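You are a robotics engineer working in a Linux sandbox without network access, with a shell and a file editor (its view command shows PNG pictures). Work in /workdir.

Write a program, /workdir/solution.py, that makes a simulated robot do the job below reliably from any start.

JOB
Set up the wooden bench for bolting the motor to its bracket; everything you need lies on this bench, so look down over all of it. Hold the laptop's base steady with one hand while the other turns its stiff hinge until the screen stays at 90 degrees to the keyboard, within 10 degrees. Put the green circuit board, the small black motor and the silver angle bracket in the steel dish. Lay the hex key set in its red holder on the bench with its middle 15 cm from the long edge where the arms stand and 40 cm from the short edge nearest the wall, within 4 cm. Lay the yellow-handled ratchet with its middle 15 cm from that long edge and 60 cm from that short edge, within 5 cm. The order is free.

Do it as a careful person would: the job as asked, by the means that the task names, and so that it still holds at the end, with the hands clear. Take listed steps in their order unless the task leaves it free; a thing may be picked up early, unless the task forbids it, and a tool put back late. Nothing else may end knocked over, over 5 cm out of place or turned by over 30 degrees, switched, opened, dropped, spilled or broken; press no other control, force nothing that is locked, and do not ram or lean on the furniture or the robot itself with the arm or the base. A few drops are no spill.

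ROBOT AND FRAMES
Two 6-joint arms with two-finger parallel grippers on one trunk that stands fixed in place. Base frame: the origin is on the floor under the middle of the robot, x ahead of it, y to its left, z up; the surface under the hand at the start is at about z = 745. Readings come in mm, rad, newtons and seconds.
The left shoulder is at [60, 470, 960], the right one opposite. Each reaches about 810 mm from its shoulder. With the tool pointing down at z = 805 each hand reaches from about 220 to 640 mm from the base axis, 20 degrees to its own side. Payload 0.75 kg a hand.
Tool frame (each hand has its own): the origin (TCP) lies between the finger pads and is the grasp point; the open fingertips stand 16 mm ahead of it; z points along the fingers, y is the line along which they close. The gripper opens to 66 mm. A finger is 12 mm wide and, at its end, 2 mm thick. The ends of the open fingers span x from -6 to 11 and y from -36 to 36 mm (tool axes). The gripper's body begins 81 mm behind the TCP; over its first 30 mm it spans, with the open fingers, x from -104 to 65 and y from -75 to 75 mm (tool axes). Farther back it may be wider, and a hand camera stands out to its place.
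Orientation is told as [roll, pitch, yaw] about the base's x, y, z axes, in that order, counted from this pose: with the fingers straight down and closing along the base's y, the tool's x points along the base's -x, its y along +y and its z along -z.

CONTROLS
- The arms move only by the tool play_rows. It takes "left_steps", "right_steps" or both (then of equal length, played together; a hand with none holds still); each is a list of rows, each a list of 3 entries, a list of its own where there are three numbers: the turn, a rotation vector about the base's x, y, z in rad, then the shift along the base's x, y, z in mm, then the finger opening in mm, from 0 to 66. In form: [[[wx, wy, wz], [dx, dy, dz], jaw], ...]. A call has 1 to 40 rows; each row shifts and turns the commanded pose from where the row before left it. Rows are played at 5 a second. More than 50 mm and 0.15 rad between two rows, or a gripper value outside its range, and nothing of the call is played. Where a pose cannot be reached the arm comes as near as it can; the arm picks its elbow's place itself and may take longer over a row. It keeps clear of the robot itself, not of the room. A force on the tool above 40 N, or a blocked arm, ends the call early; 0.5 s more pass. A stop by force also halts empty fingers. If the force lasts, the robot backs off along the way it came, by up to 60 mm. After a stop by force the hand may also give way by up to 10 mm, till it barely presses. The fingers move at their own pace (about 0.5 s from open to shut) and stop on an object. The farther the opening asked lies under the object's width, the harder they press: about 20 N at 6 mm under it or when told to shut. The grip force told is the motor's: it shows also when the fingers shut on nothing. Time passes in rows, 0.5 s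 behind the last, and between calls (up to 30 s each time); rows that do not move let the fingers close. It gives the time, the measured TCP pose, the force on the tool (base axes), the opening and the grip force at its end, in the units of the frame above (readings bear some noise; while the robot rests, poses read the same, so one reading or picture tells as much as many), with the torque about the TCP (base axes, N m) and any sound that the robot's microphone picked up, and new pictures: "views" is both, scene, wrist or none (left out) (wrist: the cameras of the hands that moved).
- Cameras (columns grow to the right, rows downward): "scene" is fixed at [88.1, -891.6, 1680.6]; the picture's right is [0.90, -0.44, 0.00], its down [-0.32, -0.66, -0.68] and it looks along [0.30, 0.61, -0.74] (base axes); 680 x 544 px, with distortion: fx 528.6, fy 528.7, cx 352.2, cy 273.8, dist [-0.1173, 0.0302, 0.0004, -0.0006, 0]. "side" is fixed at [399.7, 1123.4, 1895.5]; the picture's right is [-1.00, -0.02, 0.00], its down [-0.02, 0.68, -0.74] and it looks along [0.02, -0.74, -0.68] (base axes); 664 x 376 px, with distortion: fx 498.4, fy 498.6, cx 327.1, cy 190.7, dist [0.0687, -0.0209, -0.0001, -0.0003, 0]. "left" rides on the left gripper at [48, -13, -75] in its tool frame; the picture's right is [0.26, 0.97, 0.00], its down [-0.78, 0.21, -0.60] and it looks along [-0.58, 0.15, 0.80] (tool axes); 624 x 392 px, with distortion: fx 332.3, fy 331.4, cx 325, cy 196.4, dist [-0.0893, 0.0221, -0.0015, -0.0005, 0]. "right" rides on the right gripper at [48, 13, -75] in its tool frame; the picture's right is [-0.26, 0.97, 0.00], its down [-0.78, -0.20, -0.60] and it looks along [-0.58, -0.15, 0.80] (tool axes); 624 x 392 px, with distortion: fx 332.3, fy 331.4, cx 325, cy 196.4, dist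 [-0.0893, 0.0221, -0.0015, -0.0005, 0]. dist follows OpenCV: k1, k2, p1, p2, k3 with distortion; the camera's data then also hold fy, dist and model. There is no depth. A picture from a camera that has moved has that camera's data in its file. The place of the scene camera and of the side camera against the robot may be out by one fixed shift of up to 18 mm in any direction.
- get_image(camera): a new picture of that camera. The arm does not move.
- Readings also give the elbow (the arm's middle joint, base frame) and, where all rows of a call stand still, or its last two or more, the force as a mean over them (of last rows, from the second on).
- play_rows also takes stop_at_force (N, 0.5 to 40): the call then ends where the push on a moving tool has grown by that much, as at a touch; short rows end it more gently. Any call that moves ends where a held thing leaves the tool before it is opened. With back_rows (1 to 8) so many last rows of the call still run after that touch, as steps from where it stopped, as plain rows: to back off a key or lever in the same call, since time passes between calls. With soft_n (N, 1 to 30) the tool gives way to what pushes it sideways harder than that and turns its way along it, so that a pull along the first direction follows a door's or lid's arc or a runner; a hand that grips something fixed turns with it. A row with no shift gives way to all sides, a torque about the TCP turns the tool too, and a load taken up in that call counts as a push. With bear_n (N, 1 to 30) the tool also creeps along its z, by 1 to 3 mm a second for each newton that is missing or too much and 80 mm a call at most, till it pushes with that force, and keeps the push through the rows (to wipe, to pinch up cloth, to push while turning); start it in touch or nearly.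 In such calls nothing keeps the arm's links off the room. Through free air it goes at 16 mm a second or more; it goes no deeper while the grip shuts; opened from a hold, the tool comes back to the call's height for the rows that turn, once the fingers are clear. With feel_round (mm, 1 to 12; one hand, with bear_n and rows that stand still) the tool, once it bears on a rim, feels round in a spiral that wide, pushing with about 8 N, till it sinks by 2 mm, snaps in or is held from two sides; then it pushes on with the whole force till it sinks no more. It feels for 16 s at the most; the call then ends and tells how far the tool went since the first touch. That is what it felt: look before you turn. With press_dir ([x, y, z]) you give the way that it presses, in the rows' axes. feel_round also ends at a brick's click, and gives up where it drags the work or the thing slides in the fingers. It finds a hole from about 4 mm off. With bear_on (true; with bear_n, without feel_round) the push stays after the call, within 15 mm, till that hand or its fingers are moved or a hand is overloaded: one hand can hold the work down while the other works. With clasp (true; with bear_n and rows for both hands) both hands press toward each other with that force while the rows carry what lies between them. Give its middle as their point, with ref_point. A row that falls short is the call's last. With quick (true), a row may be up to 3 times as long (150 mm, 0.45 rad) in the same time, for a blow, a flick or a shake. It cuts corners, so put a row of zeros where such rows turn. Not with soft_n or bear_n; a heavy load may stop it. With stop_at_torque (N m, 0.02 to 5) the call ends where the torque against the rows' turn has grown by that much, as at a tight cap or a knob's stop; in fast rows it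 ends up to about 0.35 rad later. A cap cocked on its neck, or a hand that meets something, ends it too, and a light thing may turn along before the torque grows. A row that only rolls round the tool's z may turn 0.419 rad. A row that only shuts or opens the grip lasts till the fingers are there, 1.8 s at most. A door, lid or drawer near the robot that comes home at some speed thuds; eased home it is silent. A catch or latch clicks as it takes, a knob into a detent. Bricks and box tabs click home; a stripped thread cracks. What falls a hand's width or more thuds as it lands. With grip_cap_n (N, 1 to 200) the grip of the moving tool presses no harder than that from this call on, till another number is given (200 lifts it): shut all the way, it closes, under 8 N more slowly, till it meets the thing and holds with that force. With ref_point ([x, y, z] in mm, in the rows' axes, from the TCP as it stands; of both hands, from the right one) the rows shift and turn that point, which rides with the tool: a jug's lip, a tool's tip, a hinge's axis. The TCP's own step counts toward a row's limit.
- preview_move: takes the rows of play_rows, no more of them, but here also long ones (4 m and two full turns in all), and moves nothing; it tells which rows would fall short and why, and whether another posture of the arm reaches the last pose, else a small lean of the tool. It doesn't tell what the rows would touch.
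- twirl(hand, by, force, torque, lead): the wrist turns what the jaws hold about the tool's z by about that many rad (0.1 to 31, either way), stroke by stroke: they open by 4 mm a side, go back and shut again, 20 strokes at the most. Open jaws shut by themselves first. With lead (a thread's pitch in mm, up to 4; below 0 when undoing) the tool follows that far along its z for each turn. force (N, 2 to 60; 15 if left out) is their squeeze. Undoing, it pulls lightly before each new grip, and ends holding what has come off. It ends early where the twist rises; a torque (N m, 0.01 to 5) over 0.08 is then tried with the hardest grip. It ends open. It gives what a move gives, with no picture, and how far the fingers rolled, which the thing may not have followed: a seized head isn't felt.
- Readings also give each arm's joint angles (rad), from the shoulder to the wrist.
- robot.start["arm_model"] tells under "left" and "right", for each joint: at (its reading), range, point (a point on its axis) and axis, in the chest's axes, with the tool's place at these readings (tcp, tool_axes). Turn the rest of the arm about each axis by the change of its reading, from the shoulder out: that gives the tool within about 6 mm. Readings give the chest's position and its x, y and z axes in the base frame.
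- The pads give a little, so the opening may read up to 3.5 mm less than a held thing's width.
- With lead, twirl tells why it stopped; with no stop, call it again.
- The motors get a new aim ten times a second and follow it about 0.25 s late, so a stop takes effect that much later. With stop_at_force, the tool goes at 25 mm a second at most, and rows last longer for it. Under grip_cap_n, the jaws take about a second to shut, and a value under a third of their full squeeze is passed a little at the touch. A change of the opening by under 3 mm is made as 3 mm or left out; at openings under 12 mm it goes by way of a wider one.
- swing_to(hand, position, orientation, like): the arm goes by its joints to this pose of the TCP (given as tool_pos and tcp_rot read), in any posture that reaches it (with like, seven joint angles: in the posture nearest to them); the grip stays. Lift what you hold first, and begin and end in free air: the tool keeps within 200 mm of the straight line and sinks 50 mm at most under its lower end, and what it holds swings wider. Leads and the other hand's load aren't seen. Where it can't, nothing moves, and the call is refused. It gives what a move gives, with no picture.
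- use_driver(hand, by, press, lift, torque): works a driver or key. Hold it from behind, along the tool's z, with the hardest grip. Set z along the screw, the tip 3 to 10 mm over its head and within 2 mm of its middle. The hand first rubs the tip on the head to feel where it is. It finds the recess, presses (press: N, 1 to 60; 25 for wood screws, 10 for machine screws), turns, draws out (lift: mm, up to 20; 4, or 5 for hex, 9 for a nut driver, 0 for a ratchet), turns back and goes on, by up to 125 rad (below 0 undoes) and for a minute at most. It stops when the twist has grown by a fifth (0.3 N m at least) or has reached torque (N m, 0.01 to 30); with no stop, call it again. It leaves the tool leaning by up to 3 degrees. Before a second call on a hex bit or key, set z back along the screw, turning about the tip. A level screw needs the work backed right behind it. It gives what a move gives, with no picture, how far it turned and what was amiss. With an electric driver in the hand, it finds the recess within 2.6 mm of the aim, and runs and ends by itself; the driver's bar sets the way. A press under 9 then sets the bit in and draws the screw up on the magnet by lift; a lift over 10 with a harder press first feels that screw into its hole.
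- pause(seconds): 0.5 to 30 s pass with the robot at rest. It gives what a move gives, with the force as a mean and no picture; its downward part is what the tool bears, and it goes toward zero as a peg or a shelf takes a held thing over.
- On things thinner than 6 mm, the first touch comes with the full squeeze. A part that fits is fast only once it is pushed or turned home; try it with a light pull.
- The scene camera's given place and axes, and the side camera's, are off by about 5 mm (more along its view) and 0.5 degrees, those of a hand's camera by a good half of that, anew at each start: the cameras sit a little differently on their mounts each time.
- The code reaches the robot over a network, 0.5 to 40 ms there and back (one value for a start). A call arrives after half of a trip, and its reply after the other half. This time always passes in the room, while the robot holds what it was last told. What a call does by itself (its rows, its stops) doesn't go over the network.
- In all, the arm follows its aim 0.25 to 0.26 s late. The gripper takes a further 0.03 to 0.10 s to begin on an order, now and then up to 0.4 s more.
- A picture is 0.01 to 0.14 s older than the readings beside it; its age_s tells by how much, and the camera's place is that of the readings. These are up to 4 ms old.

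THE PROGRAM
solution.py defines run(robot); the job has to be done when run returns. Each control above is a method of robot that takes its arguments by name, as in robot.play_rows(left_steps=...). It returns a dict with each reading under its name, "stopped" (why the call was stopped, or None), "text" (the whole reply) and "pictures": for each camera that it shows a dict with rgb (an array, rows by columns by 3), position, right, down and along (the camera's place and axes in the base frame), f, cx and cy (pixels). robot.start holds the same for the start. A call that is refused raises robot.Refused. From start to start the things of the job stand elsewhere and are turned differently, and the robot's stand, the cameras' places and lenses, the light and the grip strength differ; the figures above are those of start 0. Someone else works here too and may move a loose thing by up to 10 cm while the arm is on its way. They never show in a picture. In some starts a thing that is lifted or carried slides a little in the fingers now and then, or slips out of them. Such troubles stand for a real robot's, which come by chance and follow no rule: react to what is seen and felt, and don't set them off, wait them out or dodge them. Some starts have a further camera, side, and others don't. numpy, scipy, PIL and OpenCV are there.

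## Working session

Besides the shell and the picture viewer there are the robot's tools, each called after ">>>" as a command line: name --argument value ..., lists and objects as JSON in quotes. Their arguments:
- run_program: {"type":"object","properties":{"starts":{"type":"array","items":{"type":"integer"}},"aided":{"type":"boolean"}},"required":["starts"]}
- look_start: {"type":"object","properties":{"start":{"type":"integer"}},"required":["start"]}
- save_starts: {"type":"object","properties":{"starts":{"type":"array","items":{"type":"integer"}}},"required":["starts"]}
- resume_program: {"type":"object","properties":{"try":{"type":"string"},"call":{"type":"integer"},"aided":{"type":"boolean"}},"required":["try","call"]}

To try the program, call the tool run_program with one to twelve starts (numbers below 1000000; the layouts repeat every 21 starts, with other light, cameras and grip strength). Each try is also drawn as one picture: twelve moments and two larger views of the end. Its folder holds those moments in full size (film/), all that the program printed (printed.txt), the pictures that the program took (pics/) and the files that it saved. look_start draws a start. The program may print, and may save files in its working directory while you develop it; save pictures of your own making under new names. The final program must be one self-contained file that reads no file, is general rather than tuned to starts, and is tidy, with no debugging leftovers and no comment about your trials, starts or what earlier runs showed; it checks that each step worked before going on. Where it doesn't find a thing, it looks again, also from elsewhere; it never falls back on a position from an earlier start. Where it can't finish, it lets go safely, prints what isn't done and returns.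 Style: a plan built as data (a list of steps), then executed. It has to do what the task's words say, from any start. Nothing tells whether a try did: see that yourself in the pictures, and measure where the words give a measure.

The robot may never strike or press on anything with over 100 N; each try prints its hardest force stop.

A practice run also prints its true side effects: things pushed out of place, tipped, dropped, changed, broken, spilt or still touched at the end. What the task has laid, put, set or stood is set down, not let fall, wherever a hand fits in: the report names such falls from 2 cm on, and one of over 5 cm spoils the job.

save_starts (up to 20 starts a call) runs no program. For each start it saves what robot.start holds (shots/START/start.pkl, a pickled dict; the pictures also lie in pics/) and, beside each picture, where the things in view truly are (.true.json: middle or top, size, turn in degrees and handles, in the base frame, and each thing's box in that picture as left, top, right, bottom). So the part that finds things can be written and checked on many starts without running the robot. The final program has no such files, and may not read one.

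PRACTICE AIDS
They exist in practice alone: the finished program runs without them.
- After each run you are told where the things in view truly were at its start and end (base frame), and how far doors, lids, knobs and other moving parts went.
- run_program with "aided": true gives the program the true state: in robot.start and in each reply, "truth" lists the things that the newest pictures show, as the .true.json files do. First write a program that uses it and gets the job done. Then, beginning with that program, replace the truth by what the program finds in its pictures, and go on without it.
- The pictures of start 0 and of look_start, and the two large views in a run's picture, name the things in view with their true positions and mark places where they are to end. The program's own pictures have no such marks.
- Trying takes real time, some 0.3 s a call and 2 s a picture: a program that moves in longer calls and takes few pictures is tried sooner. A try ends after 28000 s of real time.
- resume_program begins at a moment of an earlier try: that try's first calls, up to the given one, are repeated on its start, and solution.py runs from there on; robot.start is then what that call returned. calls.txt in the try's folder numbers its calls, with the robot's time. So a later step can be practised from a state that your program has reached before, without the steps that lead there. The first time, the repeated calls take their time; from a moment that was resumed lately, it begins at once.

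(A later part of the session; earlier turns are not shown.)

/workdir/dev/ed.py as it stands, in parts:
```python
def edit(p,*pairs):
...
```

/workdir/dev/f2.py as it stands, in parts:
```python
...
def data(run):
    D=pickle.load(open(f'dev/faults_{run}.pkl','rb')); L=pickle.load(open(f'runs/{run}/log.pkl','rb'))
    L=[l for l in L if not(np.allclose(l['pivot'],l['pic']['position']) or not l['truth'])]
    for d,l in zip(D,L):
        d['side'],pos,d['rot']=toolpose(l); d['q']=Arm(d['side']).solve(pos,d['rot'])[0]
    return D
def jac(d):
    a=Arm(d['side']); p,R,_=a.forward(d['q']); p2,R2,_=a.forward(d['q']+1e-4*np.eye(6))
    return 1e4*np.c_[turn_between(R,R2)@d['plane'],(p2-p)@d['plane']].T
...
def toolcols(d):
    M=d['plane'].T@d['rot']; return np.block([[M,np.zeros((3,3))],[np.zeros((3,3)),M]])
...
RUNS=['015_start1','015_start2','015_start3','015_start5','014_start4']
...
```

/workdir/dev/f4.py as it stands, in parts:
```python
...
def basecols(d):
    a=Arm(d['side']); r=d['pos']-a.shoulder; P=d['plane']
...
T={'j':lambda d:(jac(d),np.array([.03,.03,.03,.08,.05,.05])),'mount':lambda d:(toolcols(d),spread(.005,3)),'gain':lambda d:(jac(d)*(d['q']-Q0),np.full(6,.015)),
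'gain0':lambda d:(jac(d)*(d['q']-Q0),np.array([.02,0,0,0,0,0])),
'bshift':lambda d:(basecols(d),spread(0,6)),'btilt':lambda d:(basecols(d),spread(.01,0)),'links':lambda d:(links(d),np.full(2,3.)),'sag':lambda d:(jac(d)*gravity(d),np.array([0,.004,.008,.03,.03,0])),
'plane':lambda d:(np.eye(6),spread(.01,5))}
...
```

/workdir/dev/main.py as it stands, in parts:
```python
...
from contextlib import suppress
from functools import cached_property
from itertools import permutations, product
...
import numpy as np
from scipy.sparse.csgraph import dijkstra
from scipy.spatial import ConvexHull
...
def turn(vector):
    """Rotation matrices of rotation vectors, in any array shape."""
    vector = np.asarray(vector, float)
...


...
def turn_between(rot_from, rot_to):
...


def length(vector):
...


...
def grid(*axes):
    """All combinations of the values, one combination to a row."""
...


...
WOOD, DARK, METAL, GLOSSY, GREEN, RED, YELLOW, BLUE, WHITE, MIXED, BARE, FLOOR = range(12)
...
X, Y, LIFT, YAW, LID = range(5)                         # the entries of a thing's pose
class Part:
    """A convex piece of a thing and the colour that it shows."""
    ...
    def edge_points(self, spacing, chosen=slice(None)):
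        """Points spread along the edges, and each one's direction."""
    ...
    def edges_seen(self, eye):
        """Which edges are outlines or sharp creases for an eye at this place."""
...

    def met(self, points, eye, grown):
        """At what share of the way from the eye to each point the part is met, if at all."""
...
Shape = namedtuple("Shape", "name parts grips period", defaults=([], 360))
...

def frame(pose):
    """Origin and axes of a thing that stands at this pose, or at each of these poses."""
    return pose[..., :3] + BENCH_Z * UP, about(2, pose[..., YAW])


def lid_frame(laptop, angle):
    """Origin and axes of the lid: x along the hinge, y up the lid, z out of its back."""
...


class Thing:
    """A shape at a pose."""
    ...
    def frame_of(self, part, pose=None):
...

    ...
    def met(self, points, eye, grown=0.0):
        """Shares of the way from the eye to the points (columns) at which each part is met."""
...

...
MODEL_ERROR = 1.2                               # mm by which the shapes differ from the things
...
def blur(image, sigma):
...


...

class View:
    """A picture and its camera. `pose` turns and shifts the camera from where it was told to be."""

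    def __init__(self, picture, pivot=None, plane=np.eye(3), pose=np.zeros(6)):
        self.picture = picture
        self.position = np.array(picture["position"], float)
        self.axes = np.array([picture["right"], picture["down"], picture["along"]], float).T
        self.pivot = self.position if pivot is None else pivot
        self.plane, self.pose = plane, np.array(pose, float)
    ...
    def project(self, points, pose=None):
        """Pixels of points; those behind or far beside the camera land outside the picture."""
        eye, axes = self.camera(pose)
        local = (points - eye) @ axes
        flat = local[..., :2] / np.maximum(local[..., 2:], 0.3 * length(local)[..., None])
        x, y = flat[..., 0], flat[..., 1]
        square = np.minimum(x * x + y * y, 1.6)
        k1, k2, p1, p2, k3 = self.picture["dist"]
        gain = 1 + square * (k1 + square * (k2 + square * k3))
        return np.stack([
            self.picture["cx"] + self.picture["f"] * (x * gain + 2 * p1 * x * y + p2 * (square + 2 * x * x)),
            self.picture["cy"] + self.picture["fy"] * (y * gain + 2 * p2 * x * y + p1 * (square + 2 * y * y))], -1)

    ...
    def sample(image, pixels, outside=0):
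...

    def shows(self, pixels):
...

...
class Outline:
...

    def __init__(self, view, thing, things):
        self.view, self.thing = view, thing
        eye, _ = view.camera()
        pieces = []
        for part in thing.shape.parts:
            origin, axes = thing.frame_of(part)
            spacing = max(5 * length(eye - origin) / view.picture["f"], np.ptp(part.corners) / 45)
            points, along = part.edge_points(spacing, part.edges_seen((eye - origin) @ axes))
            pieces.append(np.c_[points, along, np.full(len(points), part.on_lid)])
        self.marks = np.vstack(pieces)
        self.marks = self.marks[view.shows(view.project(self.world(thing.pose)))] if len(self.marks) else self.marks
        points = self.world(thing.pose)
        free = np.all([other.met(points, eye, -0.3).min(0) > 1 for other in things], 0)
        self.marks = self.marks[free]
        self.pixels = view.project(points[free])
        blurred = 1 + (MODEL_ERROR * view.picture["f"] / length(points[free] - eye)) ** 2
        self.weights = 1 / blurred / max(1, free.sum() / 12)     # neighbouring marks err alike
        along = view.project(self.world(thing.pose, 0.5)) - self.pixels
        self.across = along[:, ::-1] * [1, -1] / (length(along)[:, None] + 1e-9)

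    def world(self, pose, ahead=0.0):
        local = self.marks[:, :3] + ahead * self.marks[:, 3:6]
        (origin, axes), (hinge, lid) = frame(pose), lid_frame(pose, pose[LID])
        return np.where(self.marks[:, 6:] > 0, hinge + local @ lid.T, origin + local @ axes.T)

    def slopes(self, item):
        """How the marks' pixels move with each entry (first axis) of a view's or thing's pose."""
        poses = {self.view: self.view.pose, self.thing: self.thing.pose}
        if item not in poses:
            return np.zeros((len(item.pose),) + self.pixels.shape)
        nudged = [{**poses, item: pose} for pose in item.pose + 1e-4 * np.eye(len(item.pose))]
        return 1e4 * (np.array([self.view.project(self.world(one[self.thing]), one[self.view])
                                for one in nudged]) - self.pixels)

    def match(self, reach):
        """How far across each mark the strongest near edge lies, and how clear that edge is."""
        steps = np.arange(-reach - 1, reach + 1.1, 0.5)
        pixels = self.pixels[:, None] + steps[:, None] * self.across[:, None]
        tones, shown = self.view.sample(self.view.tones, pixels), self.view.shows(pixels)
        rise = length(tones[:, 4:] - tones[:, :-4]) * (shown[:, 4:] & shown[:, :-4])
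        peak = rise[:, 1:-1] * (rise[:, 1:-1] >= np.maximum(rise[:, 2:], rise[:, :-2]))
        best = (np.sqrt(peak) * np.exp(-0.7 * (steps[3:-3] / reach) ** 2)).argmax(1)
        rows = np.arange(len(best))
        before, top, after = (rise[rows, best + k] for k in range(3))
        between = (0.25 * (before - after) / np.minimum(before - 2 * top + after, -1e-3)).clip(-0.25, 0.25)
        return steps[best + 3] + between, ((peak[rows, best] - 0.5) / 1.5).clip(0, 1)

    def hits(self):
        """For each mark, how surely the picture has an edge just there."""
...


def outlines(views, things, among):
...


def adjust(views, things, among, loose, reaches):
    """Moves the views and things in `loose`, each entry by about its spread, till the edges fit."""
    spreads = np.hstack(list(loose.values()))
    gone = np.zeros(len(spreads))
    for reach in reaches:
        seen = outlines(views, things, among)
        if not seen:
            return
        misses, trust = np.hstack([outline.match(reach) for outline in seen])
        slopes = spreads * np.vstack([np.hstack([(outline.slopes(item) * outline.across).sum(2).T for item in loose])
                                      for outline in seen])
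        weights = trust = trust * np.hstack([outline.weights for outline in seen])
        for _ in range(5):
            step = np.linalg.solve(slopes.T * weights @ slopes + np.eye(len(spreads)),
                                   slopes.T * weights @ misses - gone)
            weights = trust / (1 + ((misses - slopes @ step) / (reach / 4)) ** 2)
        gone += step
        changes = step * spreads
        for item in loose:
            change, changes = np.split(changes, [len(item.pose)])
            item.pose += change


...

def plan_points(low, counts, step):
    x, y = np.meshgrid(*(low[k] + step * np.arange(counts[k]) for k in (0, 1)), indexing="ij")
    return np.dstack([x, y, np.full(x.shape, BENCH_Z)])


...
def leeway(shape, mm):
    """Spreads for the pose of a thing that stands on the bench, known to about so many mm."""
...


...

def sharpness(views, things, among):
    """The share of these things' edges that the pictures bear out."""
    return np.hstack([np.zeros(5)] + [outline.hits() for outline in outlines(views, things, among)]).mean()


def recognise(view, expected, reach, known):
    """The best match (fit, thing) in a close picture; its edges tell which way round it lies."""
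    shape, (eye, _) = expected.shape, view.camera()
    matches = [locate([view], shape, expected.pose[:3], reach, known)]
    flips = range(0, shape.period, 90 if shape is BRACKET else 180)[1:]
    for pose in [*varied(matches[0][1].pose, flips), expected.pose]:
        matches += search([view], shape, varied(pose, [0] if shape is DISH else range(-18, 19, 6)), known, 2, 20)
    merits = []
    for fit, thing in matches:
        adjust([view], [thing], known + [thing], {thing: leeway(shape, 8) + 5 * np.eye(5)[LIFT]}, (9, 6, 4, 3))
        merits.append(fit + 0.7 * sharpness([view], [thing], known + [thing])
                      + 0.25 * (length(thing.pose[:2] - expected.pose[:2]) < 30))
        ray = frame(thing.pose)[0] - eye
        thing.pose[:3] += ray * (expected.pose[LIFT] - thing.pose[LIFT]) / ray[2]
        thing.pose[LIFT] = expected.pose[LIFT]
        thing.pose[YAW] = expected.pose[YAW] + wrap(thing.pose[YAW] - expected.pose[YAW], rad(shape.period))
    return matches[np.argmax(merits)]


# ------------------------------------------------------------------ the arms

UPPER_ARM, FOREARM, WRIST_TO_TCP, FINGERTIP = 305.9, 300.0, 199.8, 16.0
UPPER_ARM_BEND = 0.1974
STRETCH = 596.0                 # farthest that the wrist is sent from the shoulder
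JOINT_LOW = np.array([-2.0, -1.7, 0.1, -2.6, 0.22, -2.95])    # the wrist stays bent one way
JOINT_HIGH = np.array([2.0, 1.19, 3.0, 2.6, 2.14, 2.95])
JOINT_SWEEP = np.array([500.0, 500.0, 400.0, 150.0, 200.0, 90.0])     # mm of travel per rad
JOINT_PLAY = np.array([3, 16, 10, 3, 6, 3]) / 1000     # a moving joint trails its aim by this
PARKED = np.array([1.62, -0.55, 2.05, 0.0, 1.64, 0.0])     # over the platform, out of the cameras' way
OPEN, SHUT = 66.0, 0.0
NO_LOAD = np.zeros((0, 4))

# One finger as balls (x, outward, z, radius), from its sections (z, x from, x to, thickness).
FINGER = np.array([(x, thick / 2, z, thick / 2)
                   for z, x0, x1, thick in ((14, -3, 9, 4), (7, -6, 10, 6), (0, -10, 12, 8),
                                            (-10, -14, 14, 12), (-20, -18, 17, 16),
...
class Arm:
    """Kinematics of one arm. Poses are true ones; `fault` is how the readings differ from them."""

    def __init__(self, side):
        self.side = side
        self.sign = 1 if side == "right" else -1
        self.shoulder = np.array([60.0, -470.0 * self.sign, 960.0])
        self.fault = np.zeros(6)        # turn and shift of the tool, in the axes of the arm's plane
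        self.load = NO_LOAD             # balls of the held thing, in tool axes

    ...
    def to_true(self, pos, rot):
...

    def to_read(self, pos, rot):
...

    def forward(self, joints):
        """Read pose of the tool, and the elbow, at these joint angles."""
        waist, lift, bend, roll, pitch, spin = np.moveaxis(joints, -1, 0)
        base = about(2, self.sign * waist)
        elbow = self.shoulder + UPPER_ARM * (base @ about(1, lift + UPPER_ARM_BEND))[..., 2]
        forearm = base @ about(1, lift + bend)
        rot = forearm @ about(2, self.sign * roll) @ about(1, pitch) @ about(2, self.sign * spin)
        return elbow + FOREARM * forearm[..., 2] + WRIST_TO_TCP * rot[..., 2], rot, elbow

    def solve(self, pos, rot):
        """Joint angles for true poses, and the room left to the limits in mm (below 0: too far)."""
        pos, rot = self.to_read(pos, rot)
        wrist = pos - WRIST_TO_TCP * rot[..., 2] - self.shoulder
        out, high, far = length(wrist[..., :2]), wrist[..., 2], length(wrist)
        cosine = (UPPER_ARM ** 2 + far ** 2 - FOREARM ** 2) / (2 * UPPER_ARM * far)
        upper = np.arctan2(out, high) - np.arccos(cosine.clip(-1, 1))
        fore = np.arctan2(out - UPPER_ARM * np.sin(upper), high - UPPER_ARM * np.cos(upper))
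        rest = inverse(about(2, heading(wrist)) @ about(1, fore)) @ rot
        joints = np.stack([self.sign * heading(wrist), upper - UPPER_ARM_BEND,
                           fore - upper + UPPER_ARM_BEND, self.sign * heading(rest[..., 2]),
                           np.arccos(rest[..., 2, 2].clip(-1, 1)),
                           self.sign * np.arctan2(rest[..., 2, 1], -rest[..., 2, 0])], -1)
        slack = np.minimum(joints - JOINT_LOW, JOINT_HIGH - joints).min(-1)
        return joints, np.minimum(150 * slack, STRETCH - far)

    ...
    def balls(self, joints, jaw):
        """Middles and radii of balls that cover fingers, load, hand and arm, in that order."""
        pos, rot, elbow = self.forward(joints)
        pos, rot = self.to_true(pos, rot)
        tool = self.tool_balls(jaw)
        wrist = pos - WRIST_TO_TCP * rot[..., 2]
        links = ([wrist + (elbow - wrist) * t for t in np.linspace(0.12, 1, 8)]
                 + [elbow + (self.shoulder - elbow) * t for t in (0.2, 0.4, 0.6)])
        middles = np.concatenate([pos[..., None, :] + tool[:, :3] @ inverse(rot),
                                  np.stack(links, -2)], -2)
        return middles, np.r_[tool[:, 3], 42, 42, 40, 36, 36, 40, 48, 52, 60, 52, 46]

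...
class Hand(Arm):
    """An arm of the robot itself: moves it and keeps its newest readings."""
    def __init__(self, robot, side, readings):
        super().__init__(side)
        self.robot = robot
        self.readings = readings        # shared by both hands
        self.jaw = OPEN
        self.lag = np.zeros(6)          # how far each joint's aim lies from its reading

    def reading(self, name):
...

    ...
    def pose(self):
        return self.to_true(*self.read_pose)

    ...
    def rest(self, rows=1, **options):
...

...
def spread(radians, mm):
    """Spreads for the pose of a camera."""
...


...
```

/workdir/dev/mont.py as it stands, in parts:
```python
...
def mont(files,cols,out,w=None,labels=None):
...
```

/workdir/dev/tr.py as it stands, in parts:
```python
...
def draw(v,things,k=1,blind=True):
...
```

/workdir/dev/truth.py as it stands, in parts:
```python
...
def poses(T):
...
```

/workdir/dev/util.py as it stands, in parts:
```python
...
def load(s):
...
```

```bash
cd /workdir; export OMP_NUM_THREADS=1 OPENBLAS_NUM_THREADS=1; cat dev/util.py | head -30; cat > dev/g1.py <<'E'
from tr import *
def handview(s,side):
    st=pickle.load(open(f'shots/{s}/start.pkl','rb')); h=Hand(None,side,st); pos,rot=h.read_pose
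    return View(st['pictures'][side],pos,rot),pos,rot
if __name__=='__main__':
    ims=[];lab=[]
    for s in range(8):
      for side in ('left','right'):
        v,pos,rot=handview(s,side); im=v.picture['rgb'][:,:,::-1].copy()
        print(s,side,(v.position-pos)@rot,round(v.picture['f']),v.picture['rgb'].shape)
        for y in (-33,33):
            u=v.project(pos+np.array([[-3,y,16],[9,y,16],[3,y,16]])@rot.T); c=u[2].astype(int)
            crop=cv2.resize(cv2.getRectSubPix(im,(70,70),(float(c[0]),float(c[1]))),None,fx=3,fy=3,interpolation=cv2.INTER_CUBIC)
            for p in u[:2]: cv2.circle(crop,tuple(((p-c+35)*3).astype(int)),3,(255,0,255),-1)
            ims.append(crop); lab.append(f'{s}{side[0]}')
    mont(ims,8,'dev/m.png',210,lab)
E
python dev/g1.py
```

```text
import cv2,json,glob,pickle,numpy as np
def load(s):
    d=pickle.load(open(f'/workdir/shots/{s}/start.pkl','rb'))
    T={}
    for f in sorted(glob.glob(f'/workdir/shots/{s}/pics/*.true.json')):
        for t in json.load(open(f))['things']: T[t['name']]=t
    return d,T
def loadpic(png):
    p=json.load(open(png[:-4]+'.json'))
    p={k:(np.array(v,float) if isinstance(v,list) else v) for k,v in p.items()}
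    p['rgb']=cv2.imread(png)[:,:,::-1].copy()
    return p
def proj(p,X):
    X=np.asarray(X,float)-p['position']
    z=X@p['along']; x=X@p['right']/z; y=X@p['down']/z
    k1,k2,p1,p2,k3=p['dist']; r=x*x+y*y; c=1+k1*r+k2*r*r+k3*r**3
    xd=x*c+2*p1*x*y+p2*(r+2*x*x); yd=y*c+p1*(r+2*y*y)+2*p2*x*y
    return np.stack([p['f']*xd+p['cx'],p['fy']*yd+p['cy']],-1)
def ortho(p,z=745,x0=50,x1=1000,y0=-800,y1=800,res=2.):
    # image: up = +x, left = +y
    xs=np.arange(x1,x0,-res); ys=np.arange(y1,y0,-res)
    X=np.stack(list(np.meshgrid(xs,ys,indexing='ij'))+[np.full((len(xs),len(ys)),z)],-1)
    uv=proj(p,X).astype(np.float32)
    return cv2.remap(p['rgb'],uv[...,0],uv[...,1],cv2.INTER_CUBIC)
0 left [ 48.2 -12.3 -73.1] 332 (392, 624, 3)
0 right [ 48.1  12.5 -75.5] 332 (392, 624, 3)
1 left [ 48.6 -12.9 -73. ] 332 (392, 624, 3)
1 right [ 48.6  12.9 -75. ] 332 (392, 624, 3)
2 left [ 48.5 -13.  -73.2] 332 (392, 624, 3)
2 right [ 48.4  12.8 -75.1] 332 (392, 624, 3)
3 left [ 48.5 -13.2 -73.3] 332 (392, 624, 3)
3 right [ 48.1  13.2 -75.4] 332 (392, 624, 3)
4 left [ 48.3 -12.3 -72.9] 332 (392, 624, 3)
4 right [ 48.   12.5 -75.3] 332 (392, 624, 3)
5 left [ 48.7 -12.9 -73.3] 332 (392, 624, 3)
5 right [ 48.   13.1 -75.3] 332 (392, 624, 3)
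6 left [ 48.7 -12.8 -73.2] 332 (392, 624, 3)
6 right [ 48.   13.1 -75.3] 332 (392, 624, 3)
7 left [ 47.7 -12.6 -73.2] 332 (392, 624, 3)
7 right [ 47.8  12.4 -75.2] 332 (392, 624, 3)
```

View /workdir/dev/m.png

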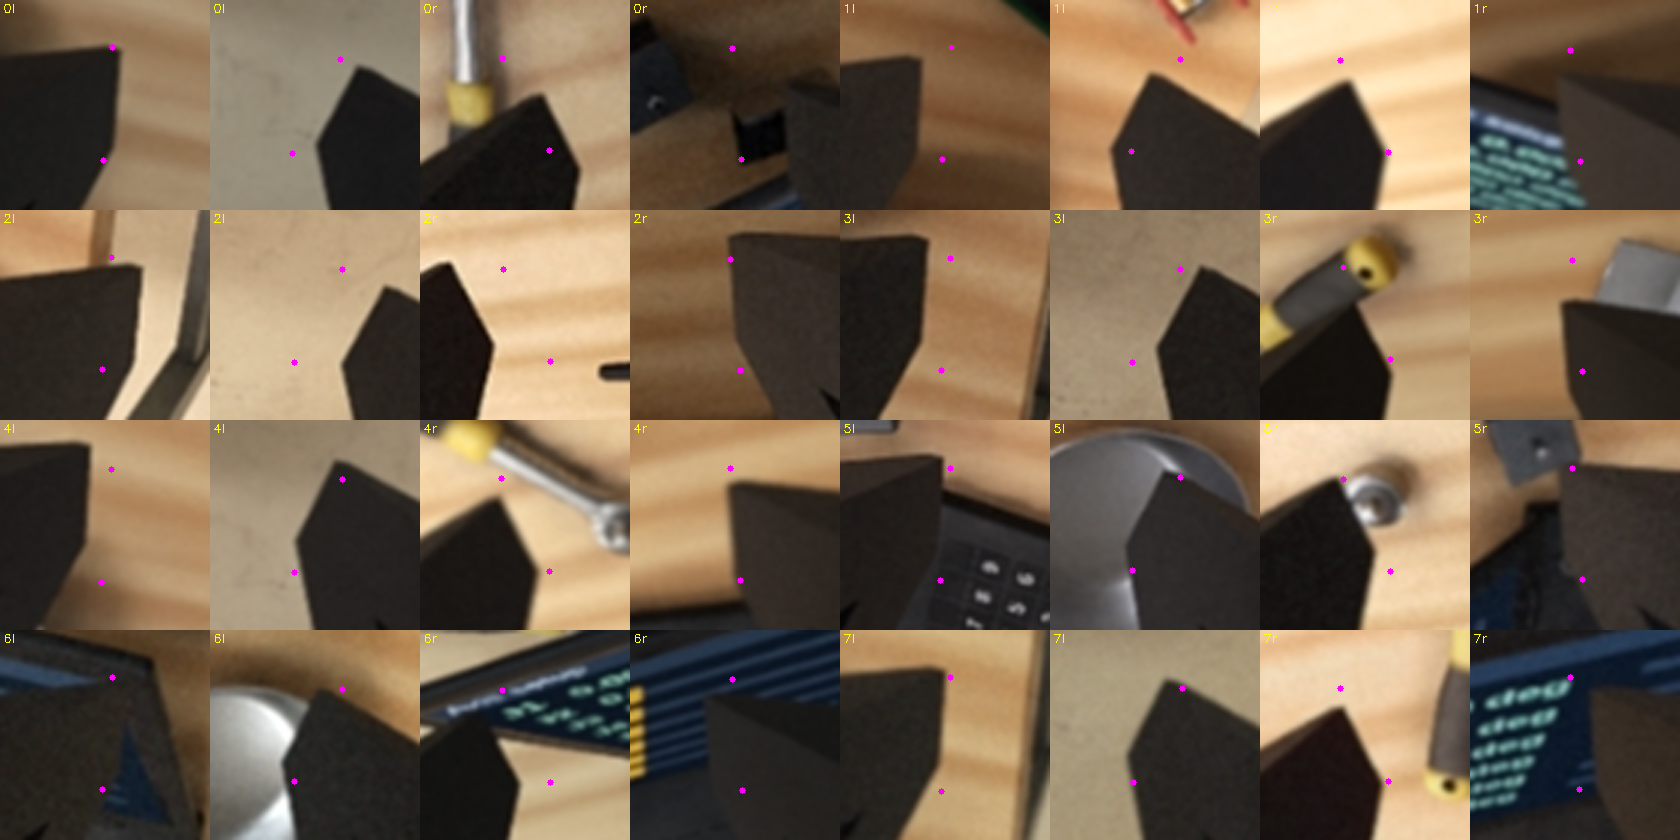

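```bash
cd /workdir; export OMP_NUM_THREADS=1 OPENBLAS_NUM_THREADS=1; cat > /tmp/a.py <<'E'
import sys; sys.path.insert(0,'/workdir/dev')
from tr import *
np.set_printoptions(precision=2)
for r in ('013_start3','013_start66'):
    L=pickle.load(open(f'runs/{r}/log.pkl','rb'))
    for s in('left','right'):
        E=[];C=[]
        for l in L:
            if not isinstance(l,dict) or 'read' not in l: continue
            p,R=l['read'][s]; p2,R2,_=Arm(s).forward(l['joints'][s]); E.append(np.r_[p2-p,np.degrees(turn_between(R,R2))])
            if l['cam']==s: C.append((np.array(l['pic']['position'])-p)@R)
        print(r,s,len(E),np.mean(E,0),np.abs(E).max(0),np.mean(C,0),np.std(C,0))
E
python /tmp/a.py; cat dev/ed.py; cat dev/p2.py; cat dev/v10.py; cat dev/build.sh
```

```text
013_start3 left 16 [ 0.15 -0.13 -0.14  0.05  0.04 -0.03] [0.61 0.58 1.01 0.23 0.17 0.11] [ 48.53 -12.87 -73.11] [0.29 0.17 0.12]
013_start3 right 16 [ 0.14  0.28  0.01 -0.    0.01  0.04] [0.4  0.96 0.72 0.08 0.06 0.12] [ 48.17  12.87 -75.26] [0.26 0.23 0.14]
013_start66 left 16 [ 0.12 -0.19 -0.07  0.02 -0.   -0.  ] [0.61 0.59 0.4  0.14 0.09 0.11] [ 48.27 -12.59 -73.4 ] [0.48 0.16 0.24]
013_start66 right 16 [ 0.2   0.21 -0.08 -0.03  0.02  0.05] [0.66 0.82 0.53 0.15 0.09 0.15] [ 48.08  12.7  -75.15] [0.26 0.26 0.17]
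def edit(p,*pairs):
    p='/workdir/src/'+p+'.py'; s=open(p).read()
    for a,b in pairs:
        if isinstance(a,tuple):
            i=s.index(a[0]); j=s.index(a[1],i) if a[1] else len(s); s=s[:i]+b+s[j:]
        else:
            assert a in s,a; s=s.replace(a,b)
    open(p,'w').write(s)
"""offline plan test through the real skill functions"""
from tr import *
import main,time
class FW(Workplace):
    def __init__(s,T): s.hands=[Arm('left'),Arm('right')]; s.things={t.shape.name:t for t in T.values()}
out=[]
def fake(work,shape,places,merit):
    so=work.solids(shape,BENCH); th=work[shape]; m=plan_move(work.hands,th,places,merit,work[BENCH],so)
    G=grasps(shape); c=np.abs(G.rot-m.grasp.rot).sum((1,2)).argmin()
    a=rate(m.hand,shape,th.pose[None],so,True)[0,c]; b=rate(m.hand,shape,m.place[None],so,False)[0,c]
    out.append(f"{shape.name.split()[-1][:3]}:{m.hand.side[0].upper()}{np.degrees(np.arccos(-m.grasp.rot[2,2])):.0f}{'r' if abs(m.grasp.rot[2,1])>.05 else ''}({a:.0f},{b:.0f})"); th.pose=m.place.copy()
main.move_thing=fake
for s in map(int,sys.argv[1:]):
    T=true(s); w=FW(T); out.clear(); t0=time.time()
    try: plan_lid(w.hands,w[LAPTOP].pose,w.solids(LAPTOP,BENCH))
    except Trouble: out.append('LIDFAIL')
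    T['laptop'].pose[LID]=np.pi/2
    for st in PLAN[1:]:
        for _ in range(3):
            if st.check(w,**st.details): break
            try: st.action(w,**st.details)
            except Trouble: out.append('FAIL '+st.details['shape'].name); break
    print(s,*out,f'{time.time()-t0:.0f}s',flush=True)
from v8 import *
E={}
for s in range(int(sys.argv[1]),120,2):
    V=startviews(s,('scene','side')); T=true(s)
    for tag,views in(('scene',V[:1]),('both',V)):
        known=[Thing(PLATFORM)]
        f,t=locate(views,BENCH,(540,0),(200,350),known); known.append(t); e=lambda t:(t.pose-T['bench'].pose)[[0,1,3]]*[1,1,57.3]
        r=[e(t)]; t2=Thing(BENCH,t.pose)
        adjust(views,[t],known,{t:[10,10,0,.03,0]},(5,4,3)); r.append(e(t))
        k2=[known[0],t2]; align(views,[t2],k2,t2,[16,16,0,.025,0],9); adjust(views,[t2],k2,{t2:[10,10,0,.03,0]},(4,3)); r.append(e(t2))
        E[s,tag]=np.array(r)
pickle.dump(E,open(f'/tmp/e{sys.argv[1]}.pkl','wb'))
#!/bin/sh
cd /workdir; cat src/[a-z]_*.py > dev/main.py
```

```bash
cd /workdir; export OMP_NUM_THREADS=1 OPENBLAS_NUM_THREADS=1; cp -r src src_v1; cat > dev/f5.py <<'E'
from f4 import *
ALL={r:data(r) for r in RUNS}
def H(d):
    if 'H' not in d: d['H']=np.c_[jac(d),basecols(d)[:,3:],toolcols(d)]
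    return d['H']
def prior(side,sj,sb,sp):
    I=np.diag(1/np.r_[sj,sb,spread(.005,3)]**2)
    if sp:
        for q in ([0,0,1.5,0,1.7,0],[.9,.5,1.1,0,1.5,0]):
            d=dict(side=side,q=np.array(q),plane=np.eye(3)); J=np.c_[jac(d)[3:],np.zeros((3,9))]; I=I+J.T@J/sp**2
    return np.linalg.inv(I)
def test(name,qj,qb,white,sj=(.04,.04,.04,.09,.05,.05),sb=(6,6,4),sp=7):
    E=[];C=[];Z=[];F=[]
    for r in RUNS:
        for s in('left','right'):
            x=np.zeros(15); Pm=prior(s,sj,sb,sp); last=-9;k=0
            for d in [d for d in ALL[r] if d['side']==s and d['sc']>.5]:
                Pm=Pm+np.diag(np.r_[qj*np.ones(6),qb*np.ones(3),np.zeros(6)]**2); h=H(d)
                R=np.linalg.inv(d['I']+1e-9*np.eye(6))*2; e=d['pose']-h@x; S=h@Pm@h.T+R+np.diag(white**2); z=e@np.linalg.solve(S,e)
                if k and d['n']-last>3:
                    W=np.linalg.inv(R+np.diag(spread(.006,2)**2)); C.append(np.log(1+e@W@e/6)); Z.append(z)
                    if d['sd'][3:].max()<3.5 and np.degrees(d['sd'][:3]).max()<.8: E.append(e)
                if not k: F.append(z)
                K=Pm@h.T@np.linalg.inv(S+R*max(0,z/12-1)); x=x+K@e; Pm=Pm-K@h@Pm; last=d['n'];k+=1
    E=np.abs(E); print(name,f'{np.mean(C):.3f} chi {np.median(Z):.1f} first {np.mean(F):.1f}','med',np.degrees(np.median(E[:,:3],0)),np.median(E[:,3:],0),'p90',np.percentile(E[:,3:],90,axis=0))
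test('white',0,0,spread(.006,2))
test('white+rwb',0,1.5,spread(.006,0))
test('rw .002',.002,1.,spread(0,0))
test('rw .004',.004,1.,spread(0,0))
test('rw wrist',np.array([.001,.002,.002,.005,.005,.003]),1.,spread(0,0))
test('rw wrist2',np.array([.001,.002,.002,.005,.005,.003]),2.,spread(0,0))
test('rw wrist nosp',np.array([.001,.002,.002,.005,.005,.003]),1.,spread(0,0),sp=0)
test('rw wrist sp4',np.array([.001,.002,.002,.005,.005,.003]),1.,spread(0,0),sp=4)
E
python dev/f5.py
```

```text
white 0.838 chi 4.1 first 3.9 med [0.5 0.5 0.2] [1.4 1.9 2.7] p90 [4.4 5.  5.7]
white+rwb 0.859 chi 4.5 first 3.9 med [0.5 0.5 0.2] [2.1 1.8 2.3] p90 [4.3 5.4 6.2]
rw .002 0.875 chi 6.0 first 4.0 med [0.4 0.5 0.2] [2.  1.9 2.2] p90 [4.5 5.8 5.9]
rw .004 0.924 chi 4.5 first 3.9 med [0.5 0.6 0.2] [2.2 1.9 2.2] p90 [4.4 6.1 5.8]
rw wrist 0.905 chi 5.0 first 4.0 med [0.4 0.6 0.2] [2.1 1.9 2.2] p90 [4.3 5.5 5.6]
rw wrist2 0.936 chi 4.2 first 3.9 med [0.4 0.6 0.2] [2.  1.9 2.3] p90 [4.3 5.4 5.8]
rw wrist nosp 0.918 chi 5.1 first 2.6 med [0.4 0.6 0.2] [2.1 1.8 2.3] p90 [5.4 6.1 5.4]
rw wrist sp4 0.916 chi 5.2 first 5.2 med [0.4 0.5 0.2] [2.1 2.1 2.1] p90 [3.9 5.6 5.7]
```

```bash
cd /workdir; export OMP_NUM_THREADS=1 OPENBLAS_NUM_THREADS=1; cat > /tmp/e.py <<'E'
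import sys; sys.path.insert(0,'/workdir/dev')
from ed import edit
edit('a_base',("from scipy.sparse.csgraph","from scipy.linalg import block_diag\nfrom scipy.sparse.csgraph"))
edit('b_shapes',('''

def frame(pose):''','''# The ends of the open fingers, in tool axes.
FINGER_ENDS = Shape("fingers", [
    Part(DARK, np.vstack([grid((-2.5, 8.5), (33, 35), [16]), grid((-15, 16), (33, 44), [-12])]) * [1, side, 1])
    for side in (1, -1)])


def frame(pose):'''))
edit('c_view',(("class View:","        local = (points - eye) @ axes"),'''class Error:
    """How far a camera or an arm lies from where it is told to be."""

    def __init__(self, size):
        self.pose = np.zeros(size)


class View:
    """A picture and its camera, which is fixed in the room or rides on a hand."""

    def __init__(self, picture, mount, hand=None):
        self.picture, self.mount, self.fault = picture, mount, hand and hand.fault
        eye = np.array(picture["position"], float)
        origin, axes = hand.read_pose if hand else (eye, np.eye(3))
        self.eye = (eye - origin) @ axes
        self.axes = axes.T @ np.array([picture["right"], picture["down"], picture["along"]], float).T
        self.carrier = partial(hand.true_pose, hand.joints) if hand else lambda: (origin, axes)
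        self.blind = np.zeros(picture["rgb"].shape[:2], np.uint8)     # where the robot shows

    def camera(self):
        origin, axes = self.carrier()
        return origin + axes @ (self.eye + self.mount.pose[3:]), axes @ turn(self.mount.pose[:3]) @ self.axes

    def project(self, points):
        """Pixels of points; those behind or far beside the camera land outside the picture."""
        eye, axes = self.camera()
'''),
(("    def __init__(self, view, thing, things):","    def match(self, reach):"),'''    def __init__(self, view, thing, things):
        self.view, self.thing = view, thing
        eye, _ = view.camera()
        pieces = []
        for part in thing.shape.parts:
            origin, axes = thing.frame_of(part)
            spacing = max(5 * length(eye - origin) / view.picture["f"], np.ptp(part.corners) / 45)
            points, along = part.edge_points(spacing, part.edges_seen((eye - origin) @ axes))
            pieces.append(np.c_[points, along, np.full(len(points), part.on_lid)])
        self.marks = np.vstack(pieces)
        self.marks = self.marks[view.shows(view.project(self.world()))] if len(self.marks) else self.marks
        points = self.world()
        free = np.all([other.met(points, eye, -0.3).min(0) > 1 for other in things], 0)
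        self.marks = self.marks[free]
        self.pixels = view.project(points[free])
        blurred = 1 + (MODEL_ERROR * view.picture["f"] / length(points[free] - eye)) ** 2
        self.weights = 1 / blurred / max(1, free.sum() / 12)     # neighbouring marks err alike
        along = view.project(self.world(0.5)) - self.pixels
        self.across = along[:, ::-1] * [1, -1] / (length(along)[:, None] + 1e-9)

    def world(self, ahead=0.0):
        local, pose = self.marks[:, :3] + ahead * self.marks[:, 3:6], self.thing.pose
        (origin, axes), (hinge, lid) = frame(pose), lid_frame(pose, pose[LID])
        return np.where(self.marks[:, 6:] > 0, hinge + local @ lid.T, origin + local @ axes.T)

    def slopes(self, items):
        """How the marks' pixels move with each entry (first axis) of these items' poses."""
        slopes = []
        for item in items:
            pose = item.pose
            for item.pose in pose + 1e-4 * np.eye(len(pose)):
                bears = item in (self.thing, self.view.mount, self.view.fault)
                slopes.append(self.view.project(self.world()) if bears else self.pixels)
            item.pose = pose
        return 1e4 * (np.array(slopes) - self.pixels)

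'''),
(("def adjust(","def plan_points("),'''def sharpness(views, things, among):
    """The share of these things' edges that the pictures bear out."""
    return np.hstack([np.zeros(5)] + [outline.hits() for outline in outlines(views, things, among)]).mean()


class Belief:
    """The settled poses of things, cameras and arms, and the covariance of their errors."""

    def __init__(self, spreads):
        self.means, self.covariance = {}, np.zeros((0, 0))
        for item, spread in spreads.items():
            self.admit(item, np.diag(spread ** 2))

    def entries(self, item):
        return np.array([one is item for one in self.means for _ in one.pose], bool)

    def admit(self, item, covariance):
        self.drop(item)
        self.means[item] = item.pose.copy()
        self.covariance = block_diag(self.covariance, covariance)

    def drop(self, item):
        keep = ~self.entries(item)
        self.covariance = self.covariance[keep][:, keep]
        self.means.pop(item, None)

    def loosen(self, item, spreads):
        entries = self.entries(item)
        self.covariance[entries, entries] += spreads ** 2

    @property
    def root(self):
        return np.linalg.cholesky(self.covariance + 1e-10 * np.eye(len(self.covariance)))

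    @property
    def offsets(self):
        """How far the poses are just now from the settled ones."""
        return np.hstack([item.pose - mean for item, mean in self.means.items()])

    def move_to(self, offsets):
        for item, mean in self.means.items():
            item.pose = mean + offsets[self.entries(item)]

    def align(self, views, things, among):
        """Tries the three ways in which the poses are least sure, and goes where most edges meet."""
        seen = outlines(views, things, among)
        if sum(len(outline.marks) for outline in seen) < 10:
            return
        slopes = [np.tensordot(self.root.T, outline.slopes(self.means), 1) for outline in seen]
        across = np.hstack([(slope * outline.across).sum(2) for slope, outline in zip(slopes, seen)])
        ways, sizes, _ = np.linalg.svd(across / np.sqrt(across.shape[1]), full_matrices=False)
        shares = grid(*[np.linspace(-2.6, 2.6, 2 * min(int(size / 1.6) + 1, 13) + 1) for size in sizes[:3]])
        shares = shares[length(shares) < 3]
        strength = np.full(len(shares), 1e-3)
        for slope, outline in zip(slopes, seen):
            view, soft = outline.view, blur(outline.view.tones, 1.5)
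            pixels = np.float32(outline.pixels + np.tensordot(shares, np.tensordot(ways[:, :3].T, slope, 1), 1))
            one, other = (pixels + np.float32(side * outline.across) for side in (2.5, -2.5))
            rise = length(view.sample(soft, one) - view.sample(soft, other))
            strength += (rise.clip(max=4) * (view.shows(one) & view.shows(other))).sum(1)
        best = shares[(strength * (1 - 0.015 * length(shares) ** 2)).argmax()]
        self.move_to(self.offsets + self.root @ ways[:, :3] @ best)

    def fit(self, views, things, among, reaches, least=0.0):
        """Fits the poses to the edges; keeps them, and says so, if this share of the edges is met."""
        root = self.root
        information = unit = np.eye(len(root))
        for reach in reaches:
            seen = outlines(views, things, among)
            if not seen:
                break
            misses, trust = np.hstack([outline.match(reach) for outline in seen])
            slopes = np.hstack([(outline.slopes(self.means) * outline.across).sum(2) for outline in seen]).T @ root
            weights = trust = trust * np.hstack([outline.weights for outline in seen])
            gone = np.linalg.solve(root, self.offsets)
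            for _ in range(5):
                information = slopes.T * weights @ slopes + unit
                step = np.linalg.solve(information, slopes.T * weights @ misses - gone)
                weights = trust / (1 + ((misses - slopes @ step) / (reach / 4)) ** 2)
            self.move_to(root @ (gone + step))
        if least and sharpness(views, things, among) < least:
            self.move_to(0 * self.offsets)
            return False
        self.means = {item: item.pose.copy() for item in self.means}
        self.covariance = root @ np.linalg.solve(information, root.T)
        return True


'''),
(("def sharpness(views, things, among):\n    \"\"\"The share of these things' edges that the pictures bear out.\"\"\"\n    return np.hstack([np.zeros(5)] + [outline.hits() for outline in outlines(views, things, among)]).mean()\n\n\ndef recognise","(view, expected, reach"),"def recognise"),
("adjust([view], [thing], known + [thing], {thing: leeway(shape, 8) + 5 * np.eye(5)[LIFT]}, (9, 6, 4, 3))","Belief({thing: leeway(shape, 8) + 5 * np.eye(5)[LIFT]}).fit([view], [thing], known + [thing], (9, 6, 4, 3))"))
edit('a_base',("import cached_property","import cached_property, partial"))
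edit('d_arm',(('''    """Kinematics of one arm.''','''    def forward(self, joints):'''),'''    """Kinematics of one arm. Joint angles are as read; poses are true ones, if not said otherwise."""

    def __init__(self, side):
        self.side = side
        self.sign = 1 if side == "right" else -1
        self.shoulder = np.array([60.0, -470.0 * self.sign, 960.0])
        self.fault = Error(9)           # of the six joint readings, and of the shoulder's place
        self.load = NO_LOAD             # balls of the held thing, in tool axes

    def fault_covariance(self):
        """The joints may be well out, but only so that the TCP keeps near its reading."""
        information = np.diag(1 / FAULT_SPREAD ** 2)
        for joints in USUAL_POSTURES:
            slopes = 1e4 * (self.forward(joints + 1e-4 * np.eye(6))[0] - self.forward(joints)[0])
            information[:6, :6] += slopes @ slopes.T / 7.0 ** 2
        return np.linalg.inv(information)

'''),
('"""Read pose of the tool, and the elbow, at these joint angles."""','"""Pose of the tool and place of the elbow, as they would be read at these joint angles."""'),
('''    def solve(self, pos, rot):
        """Joint angles for true poses, and the room left to the limits in mm (below 0: too far)."""
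        pos, rot = self.to_read(pos, rot)
        wrist = pos - WRIST_TO_TCP * rot[..., 2] - self.shoulder
''','''    def true_pose(self, joints):
        pos, rot, _ = self.forward(joints + self.fault.pose[:6])
        return pos + self.fault.pose[6:], rot

    def solve(self, pos, rot):
        """Joint angles for poses, and the room left to the limits in mm (below 0: too far)."""
        wrist = pos - WRIST_TO_TCP * rot[..., 2] - self.shoulder - self.fault.pose[6:]
'''),
("-rest[..., 2, 0])], -1)\n","-rest[..., 2, 0])], -1) - self.fault.pose[:6]\n"),
("""        pos, rot, elbow = self.forward(joints)
        pos, rot = self.to_true(pos, rot)
""","""        pos, rot = self.true_pose(joints)
        elbow = self.forward(joints)[2]
"""),
("        return self.to_true(*self.read_pose)","        return self.true_pose(self.joints)"),
("        self.jaw = OPEN\n        self.lag","        self.mount = Error(6)           # of its camera\n        self.jaw = OPEN\n        self.lag"),
("OPEN, SHUT =","""USUAL_POSTURES = np.array([[0, 0, 1.5, 0, 1.7, 0], [0.9, 0.5, 1.1, 0, 1.5, 0]])
FAULT_SPREAD = np.array([0.04, 0.04, 0.04, 0.09, 0.05, 0.05, 7, 7, 4])
FAULT_DRIFT = np.repeat([0.0025, 1.0], [6, 3])             # from one picture to the next
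OPEN, SHUT ="""))
E
python /tmp/e.py; sh dev/build.sh; cat > dev/g2.py <<'E'
from tr import *
import main
def fview(s,side,m):
    st=pickle.load(open(f'shots/{s}/start.pkl','rb')); h=Hand(None,side,st)
    v=View(st['pictures'][side],m,h); v.carrier=partial(frame,np.zeros(5)); return v
def shape(p): return Shape('f',[Part(DARK,np.vstack([grid(p[:2],(33,p[2]),[16]),grid(p[3:5],(33,p[5]),[-12])])*[1,s,1]) for s in(1,-1)])
def cal(v,p):
    v.mount.pose=np.zeros(6); t=[Thing(shape(p))]; b=Belief({v.mount:spread(.005,3.5)}); b.align([v],t,t); b.fit([v],t,t,(10,7,5,4,3)); return t,sharpness([v],t,t)
if __name__=='__main__':
    p=np.array([-2.5,8.5,35,-15,16,44.]); ims=[]
    for s in range(3):
      for side in('left','right'):
        v=fview(s,side,Error(6)); t,sc=cal(v,p); print(s,side,sc,v.mount.pose); ims.append(draw(v,t,2))
    mont(ims,3,'dev/m.png',624,list('012345'))
E
python dev/g2.py
```

```text
0 left 0.18561876243030703 [ 0.  -0.   0.   0.  -0.5  0. ]
0 right 0.08847854241426342 [ 0.   0.   0.   0.8 -0.5  0.3]
1 left 0.16025638504316872 [-0.   0.  -0.   0.8  0.3  0.2]
1 right 0.13894379255761907 [-0.   0.  -0.   0.6  0.4  0.1]
2 left 0.13540169611036526 [ 0.   0.   0.   0.2 -1.4  0.2]
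2 right 0.10071702968309988 [ 0.  -0.   0.  -1.3 -0.1 -0.5]
```

View /workdir/dev/m.png

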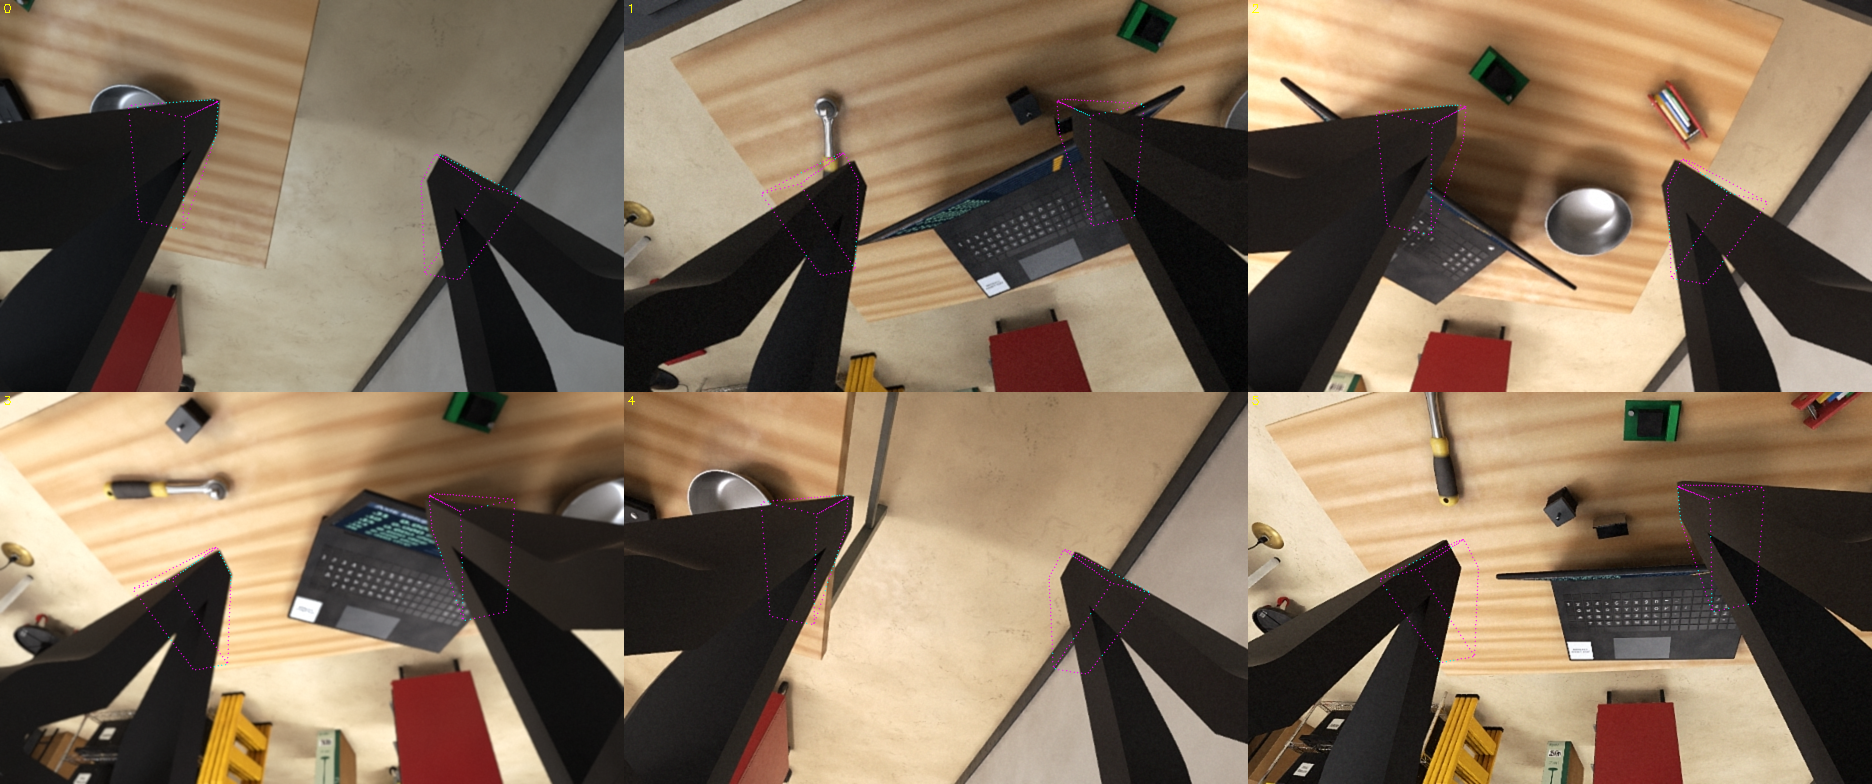

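```bash
cd /workdir; export OMP_NUM_THREADS=1 OPENBLAS_NUM_THREADS=1; cat > /tmp/a.py <<'E'
import sys; sys.path.insert(0,'/workdir/dev')
from g2 import *
np.set_printoptions(precision=3)
v=fview(0,'right',Error(6)); t=[Thing(shape(np.array([-2.5,8.5,35,-15,16,44.])))]; b=Belief({v.mount:spread(.005,3.5)})
print(np.diag(b.covariance)); b.align([v],t,t); print(v.mount.pose)
for r in (10,7,5,4,3): b.fit([v],t,t,(r,)); print(v.mount.pose,sharpness([v],t,t))
E
python /tmp/a.py
```

```text
[ 0.    0.    0.   12.25 12.25 12.25]
[ 0.     0.001  0.     2.903 -3.861  4.874]
[ 0.     0.001  0.     2.896 -2.734  2.551] 0.13480421902012016
[ 0.     0.001  0.     2.875 -2.796  2.658] 0.1396434439440905
[ 0.     0.001  0.     2.878 -2.822  2.695] 0.13255190381215948
[ 0.     0.001  0.     2.88  -2.835  2.715] 0.1436745620569435
[ 0.     0.001  0.     2.882 -2.841  2.721] 0.13939881159971326
```

```bash
cd /workdir; export OMP_NUM_THREADS=1 OPENBLAS_NUM_THREADS=1; cat > dev/g3.py <<'E'
from g2 import *
from scipy.optimize import least_squares
np.set_printoptions(precision=2)
ZB=-30
def corners(p,s): return np.vstack([grid(p[:2],(33,p[2]),[16]),grid(p[3:5],p[5:7],[ZB])])*[1,s,1]+[0,0,745]
def sd(v,p,s,pts):
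    h=ConvexHull(v.project(corners(p,s))).equations; return (pts@h[:,:2].T+h[:,2]).max(1)
p=np.array([-2.,8.,35,-22,20,34,52.]); V=[]
for st in range(0,120,2):
  for side in('left','right'):
    v=fview(st,side,Error(6)); g=blur(v.picture['rgb'].max(2),.7); P=[]
    c=np.vstack([k[:,0] for k in cv2.findContours(np.uint8(g<.55*cv2.dilate(g,np.ones((7,7)))),cv2.RETR_LIST,cv2.CHAIN_APPROX_NONE)[0]]).astype(float)
    lo=cv2.erode(g,np.ones((7,7))); hi=cv2.dilate(g,np.ones((7,7))); mid=g-(lo+hi)/2
    e=(np.abs(mid)<.16*(hi-lo))&(hi>100)&(lo<70); c=np.argwhere(e)[:,::-1].astype(float)
    for s in(1,-1):
        tip=v.project(np.array([3,33*s,761.])); P.append(c[(length(c-tip)<105)&(np.abs(sd(v,p,s,c))<22)][::2])
    if all(85<len(q)<135 for q in P): V.append((v,P,side))
print(len(V))
def res(m,v,P,p):
    v.mount.pose=np.r_[0,0,0,m]; return np.r_[np.hstack([sd(v,p,s,q) for s,q in zip((1,-1),P)]),m/3]
M=np.zeros((len(V),3))
for it in range(6):
    for i,(v,P,_) in enumerate(V): M[i]=least_squares(res,M[i],args=(v,P,p),loss='cauchy',f_scale=[8,4,2,1,1,1][it],diff_step=None,max_nfev=15).x
    R=[i for i,x in enumerate(V) if x[2]=='right']; L=[i for i,x in enumerate(V) if x[2]=='left']
    print(p,'L',np.median(M[L],0),M[L].std(0),'R',np.median(M[R],0),M[R].std(0),np.median(np.abs(np.hstack([res(m,v,P,p) for m,(v,P,_) in zip(M,V)]))))
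    M[:,0]-=np.median(M[:,0])
    x=least_squares(lambda x:np.r_[np.hstack([res(m+np.r_[0,0,x[7]],v,P,x[:7]) for m,(v,P,_) in zip(M[::2],V[::2])]),(x[:7]-p)/2],np.r_[p,0],loss='cauchy',f_scale=2,max_nfev=12).x
    p=x[:7]; M[:,2]+=x[7]
print(list(p.round(1)))
E
timeout 550 python dev/g3.py
```

```text
24
[ -2.   8.  35. -22.  20.  34.  52.] L [-1.72  0.93  3.47] [1.66 1.57 4.15] R [ 0.82  1.62 -2.52] [1.77 2.01 3.14] 3.456801961719684
[ -2.43   7.8   32.7  -16.03  11.15  35.75  76.5 ] L [-1.51  0.79  0.58] [1.69 1.55 3.77] R [ 0.43  1.23 -3.23] [2.05 2.05 3.59] 1.219643307516833
[ -1.21   8.87  32.35 -17.63  10.93  37.04  80.93] L [-0.74  0.79  1.57] [1.69 1.56 3.58] R [ 1.03  0.63 -1.24] [1.92 2.03 3.05] 0.8013840791442046
[ -0.97   9.14  32.37 -17.52  11.9   37.07  78.98] L [-0.72  0.79  1.56] [1.67 1.57 3.39] R [ 1.39  0.48 -0.91] [1.88 2.02 3.06] 0.6778418496521113
[ -0.9    9.2   32.37 -17.39  12.44  37.03  77.53] L [-0.64  0.8   1.58] [1.66 1.57 3.38] R [ 1.48  0.47 -0.89] [1.87 2.02 3.07] 0.6743124957358333
[ -0.88   9.22  32.35 -17.34  12.68  37.    76.7 ] L [-0.64  0.8   1.62] [1.66 1.57 3.37] R [ 1.48  0.45 -0.86] [1.86 2.01 3.08] 0.6666894296646291
[np.float64(-0.8), np.float64(9.2), np.float64(32.3), np.float64(-17.3), np.float64(12.8), np.float64(37.0), np.float64(76.2)]
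```

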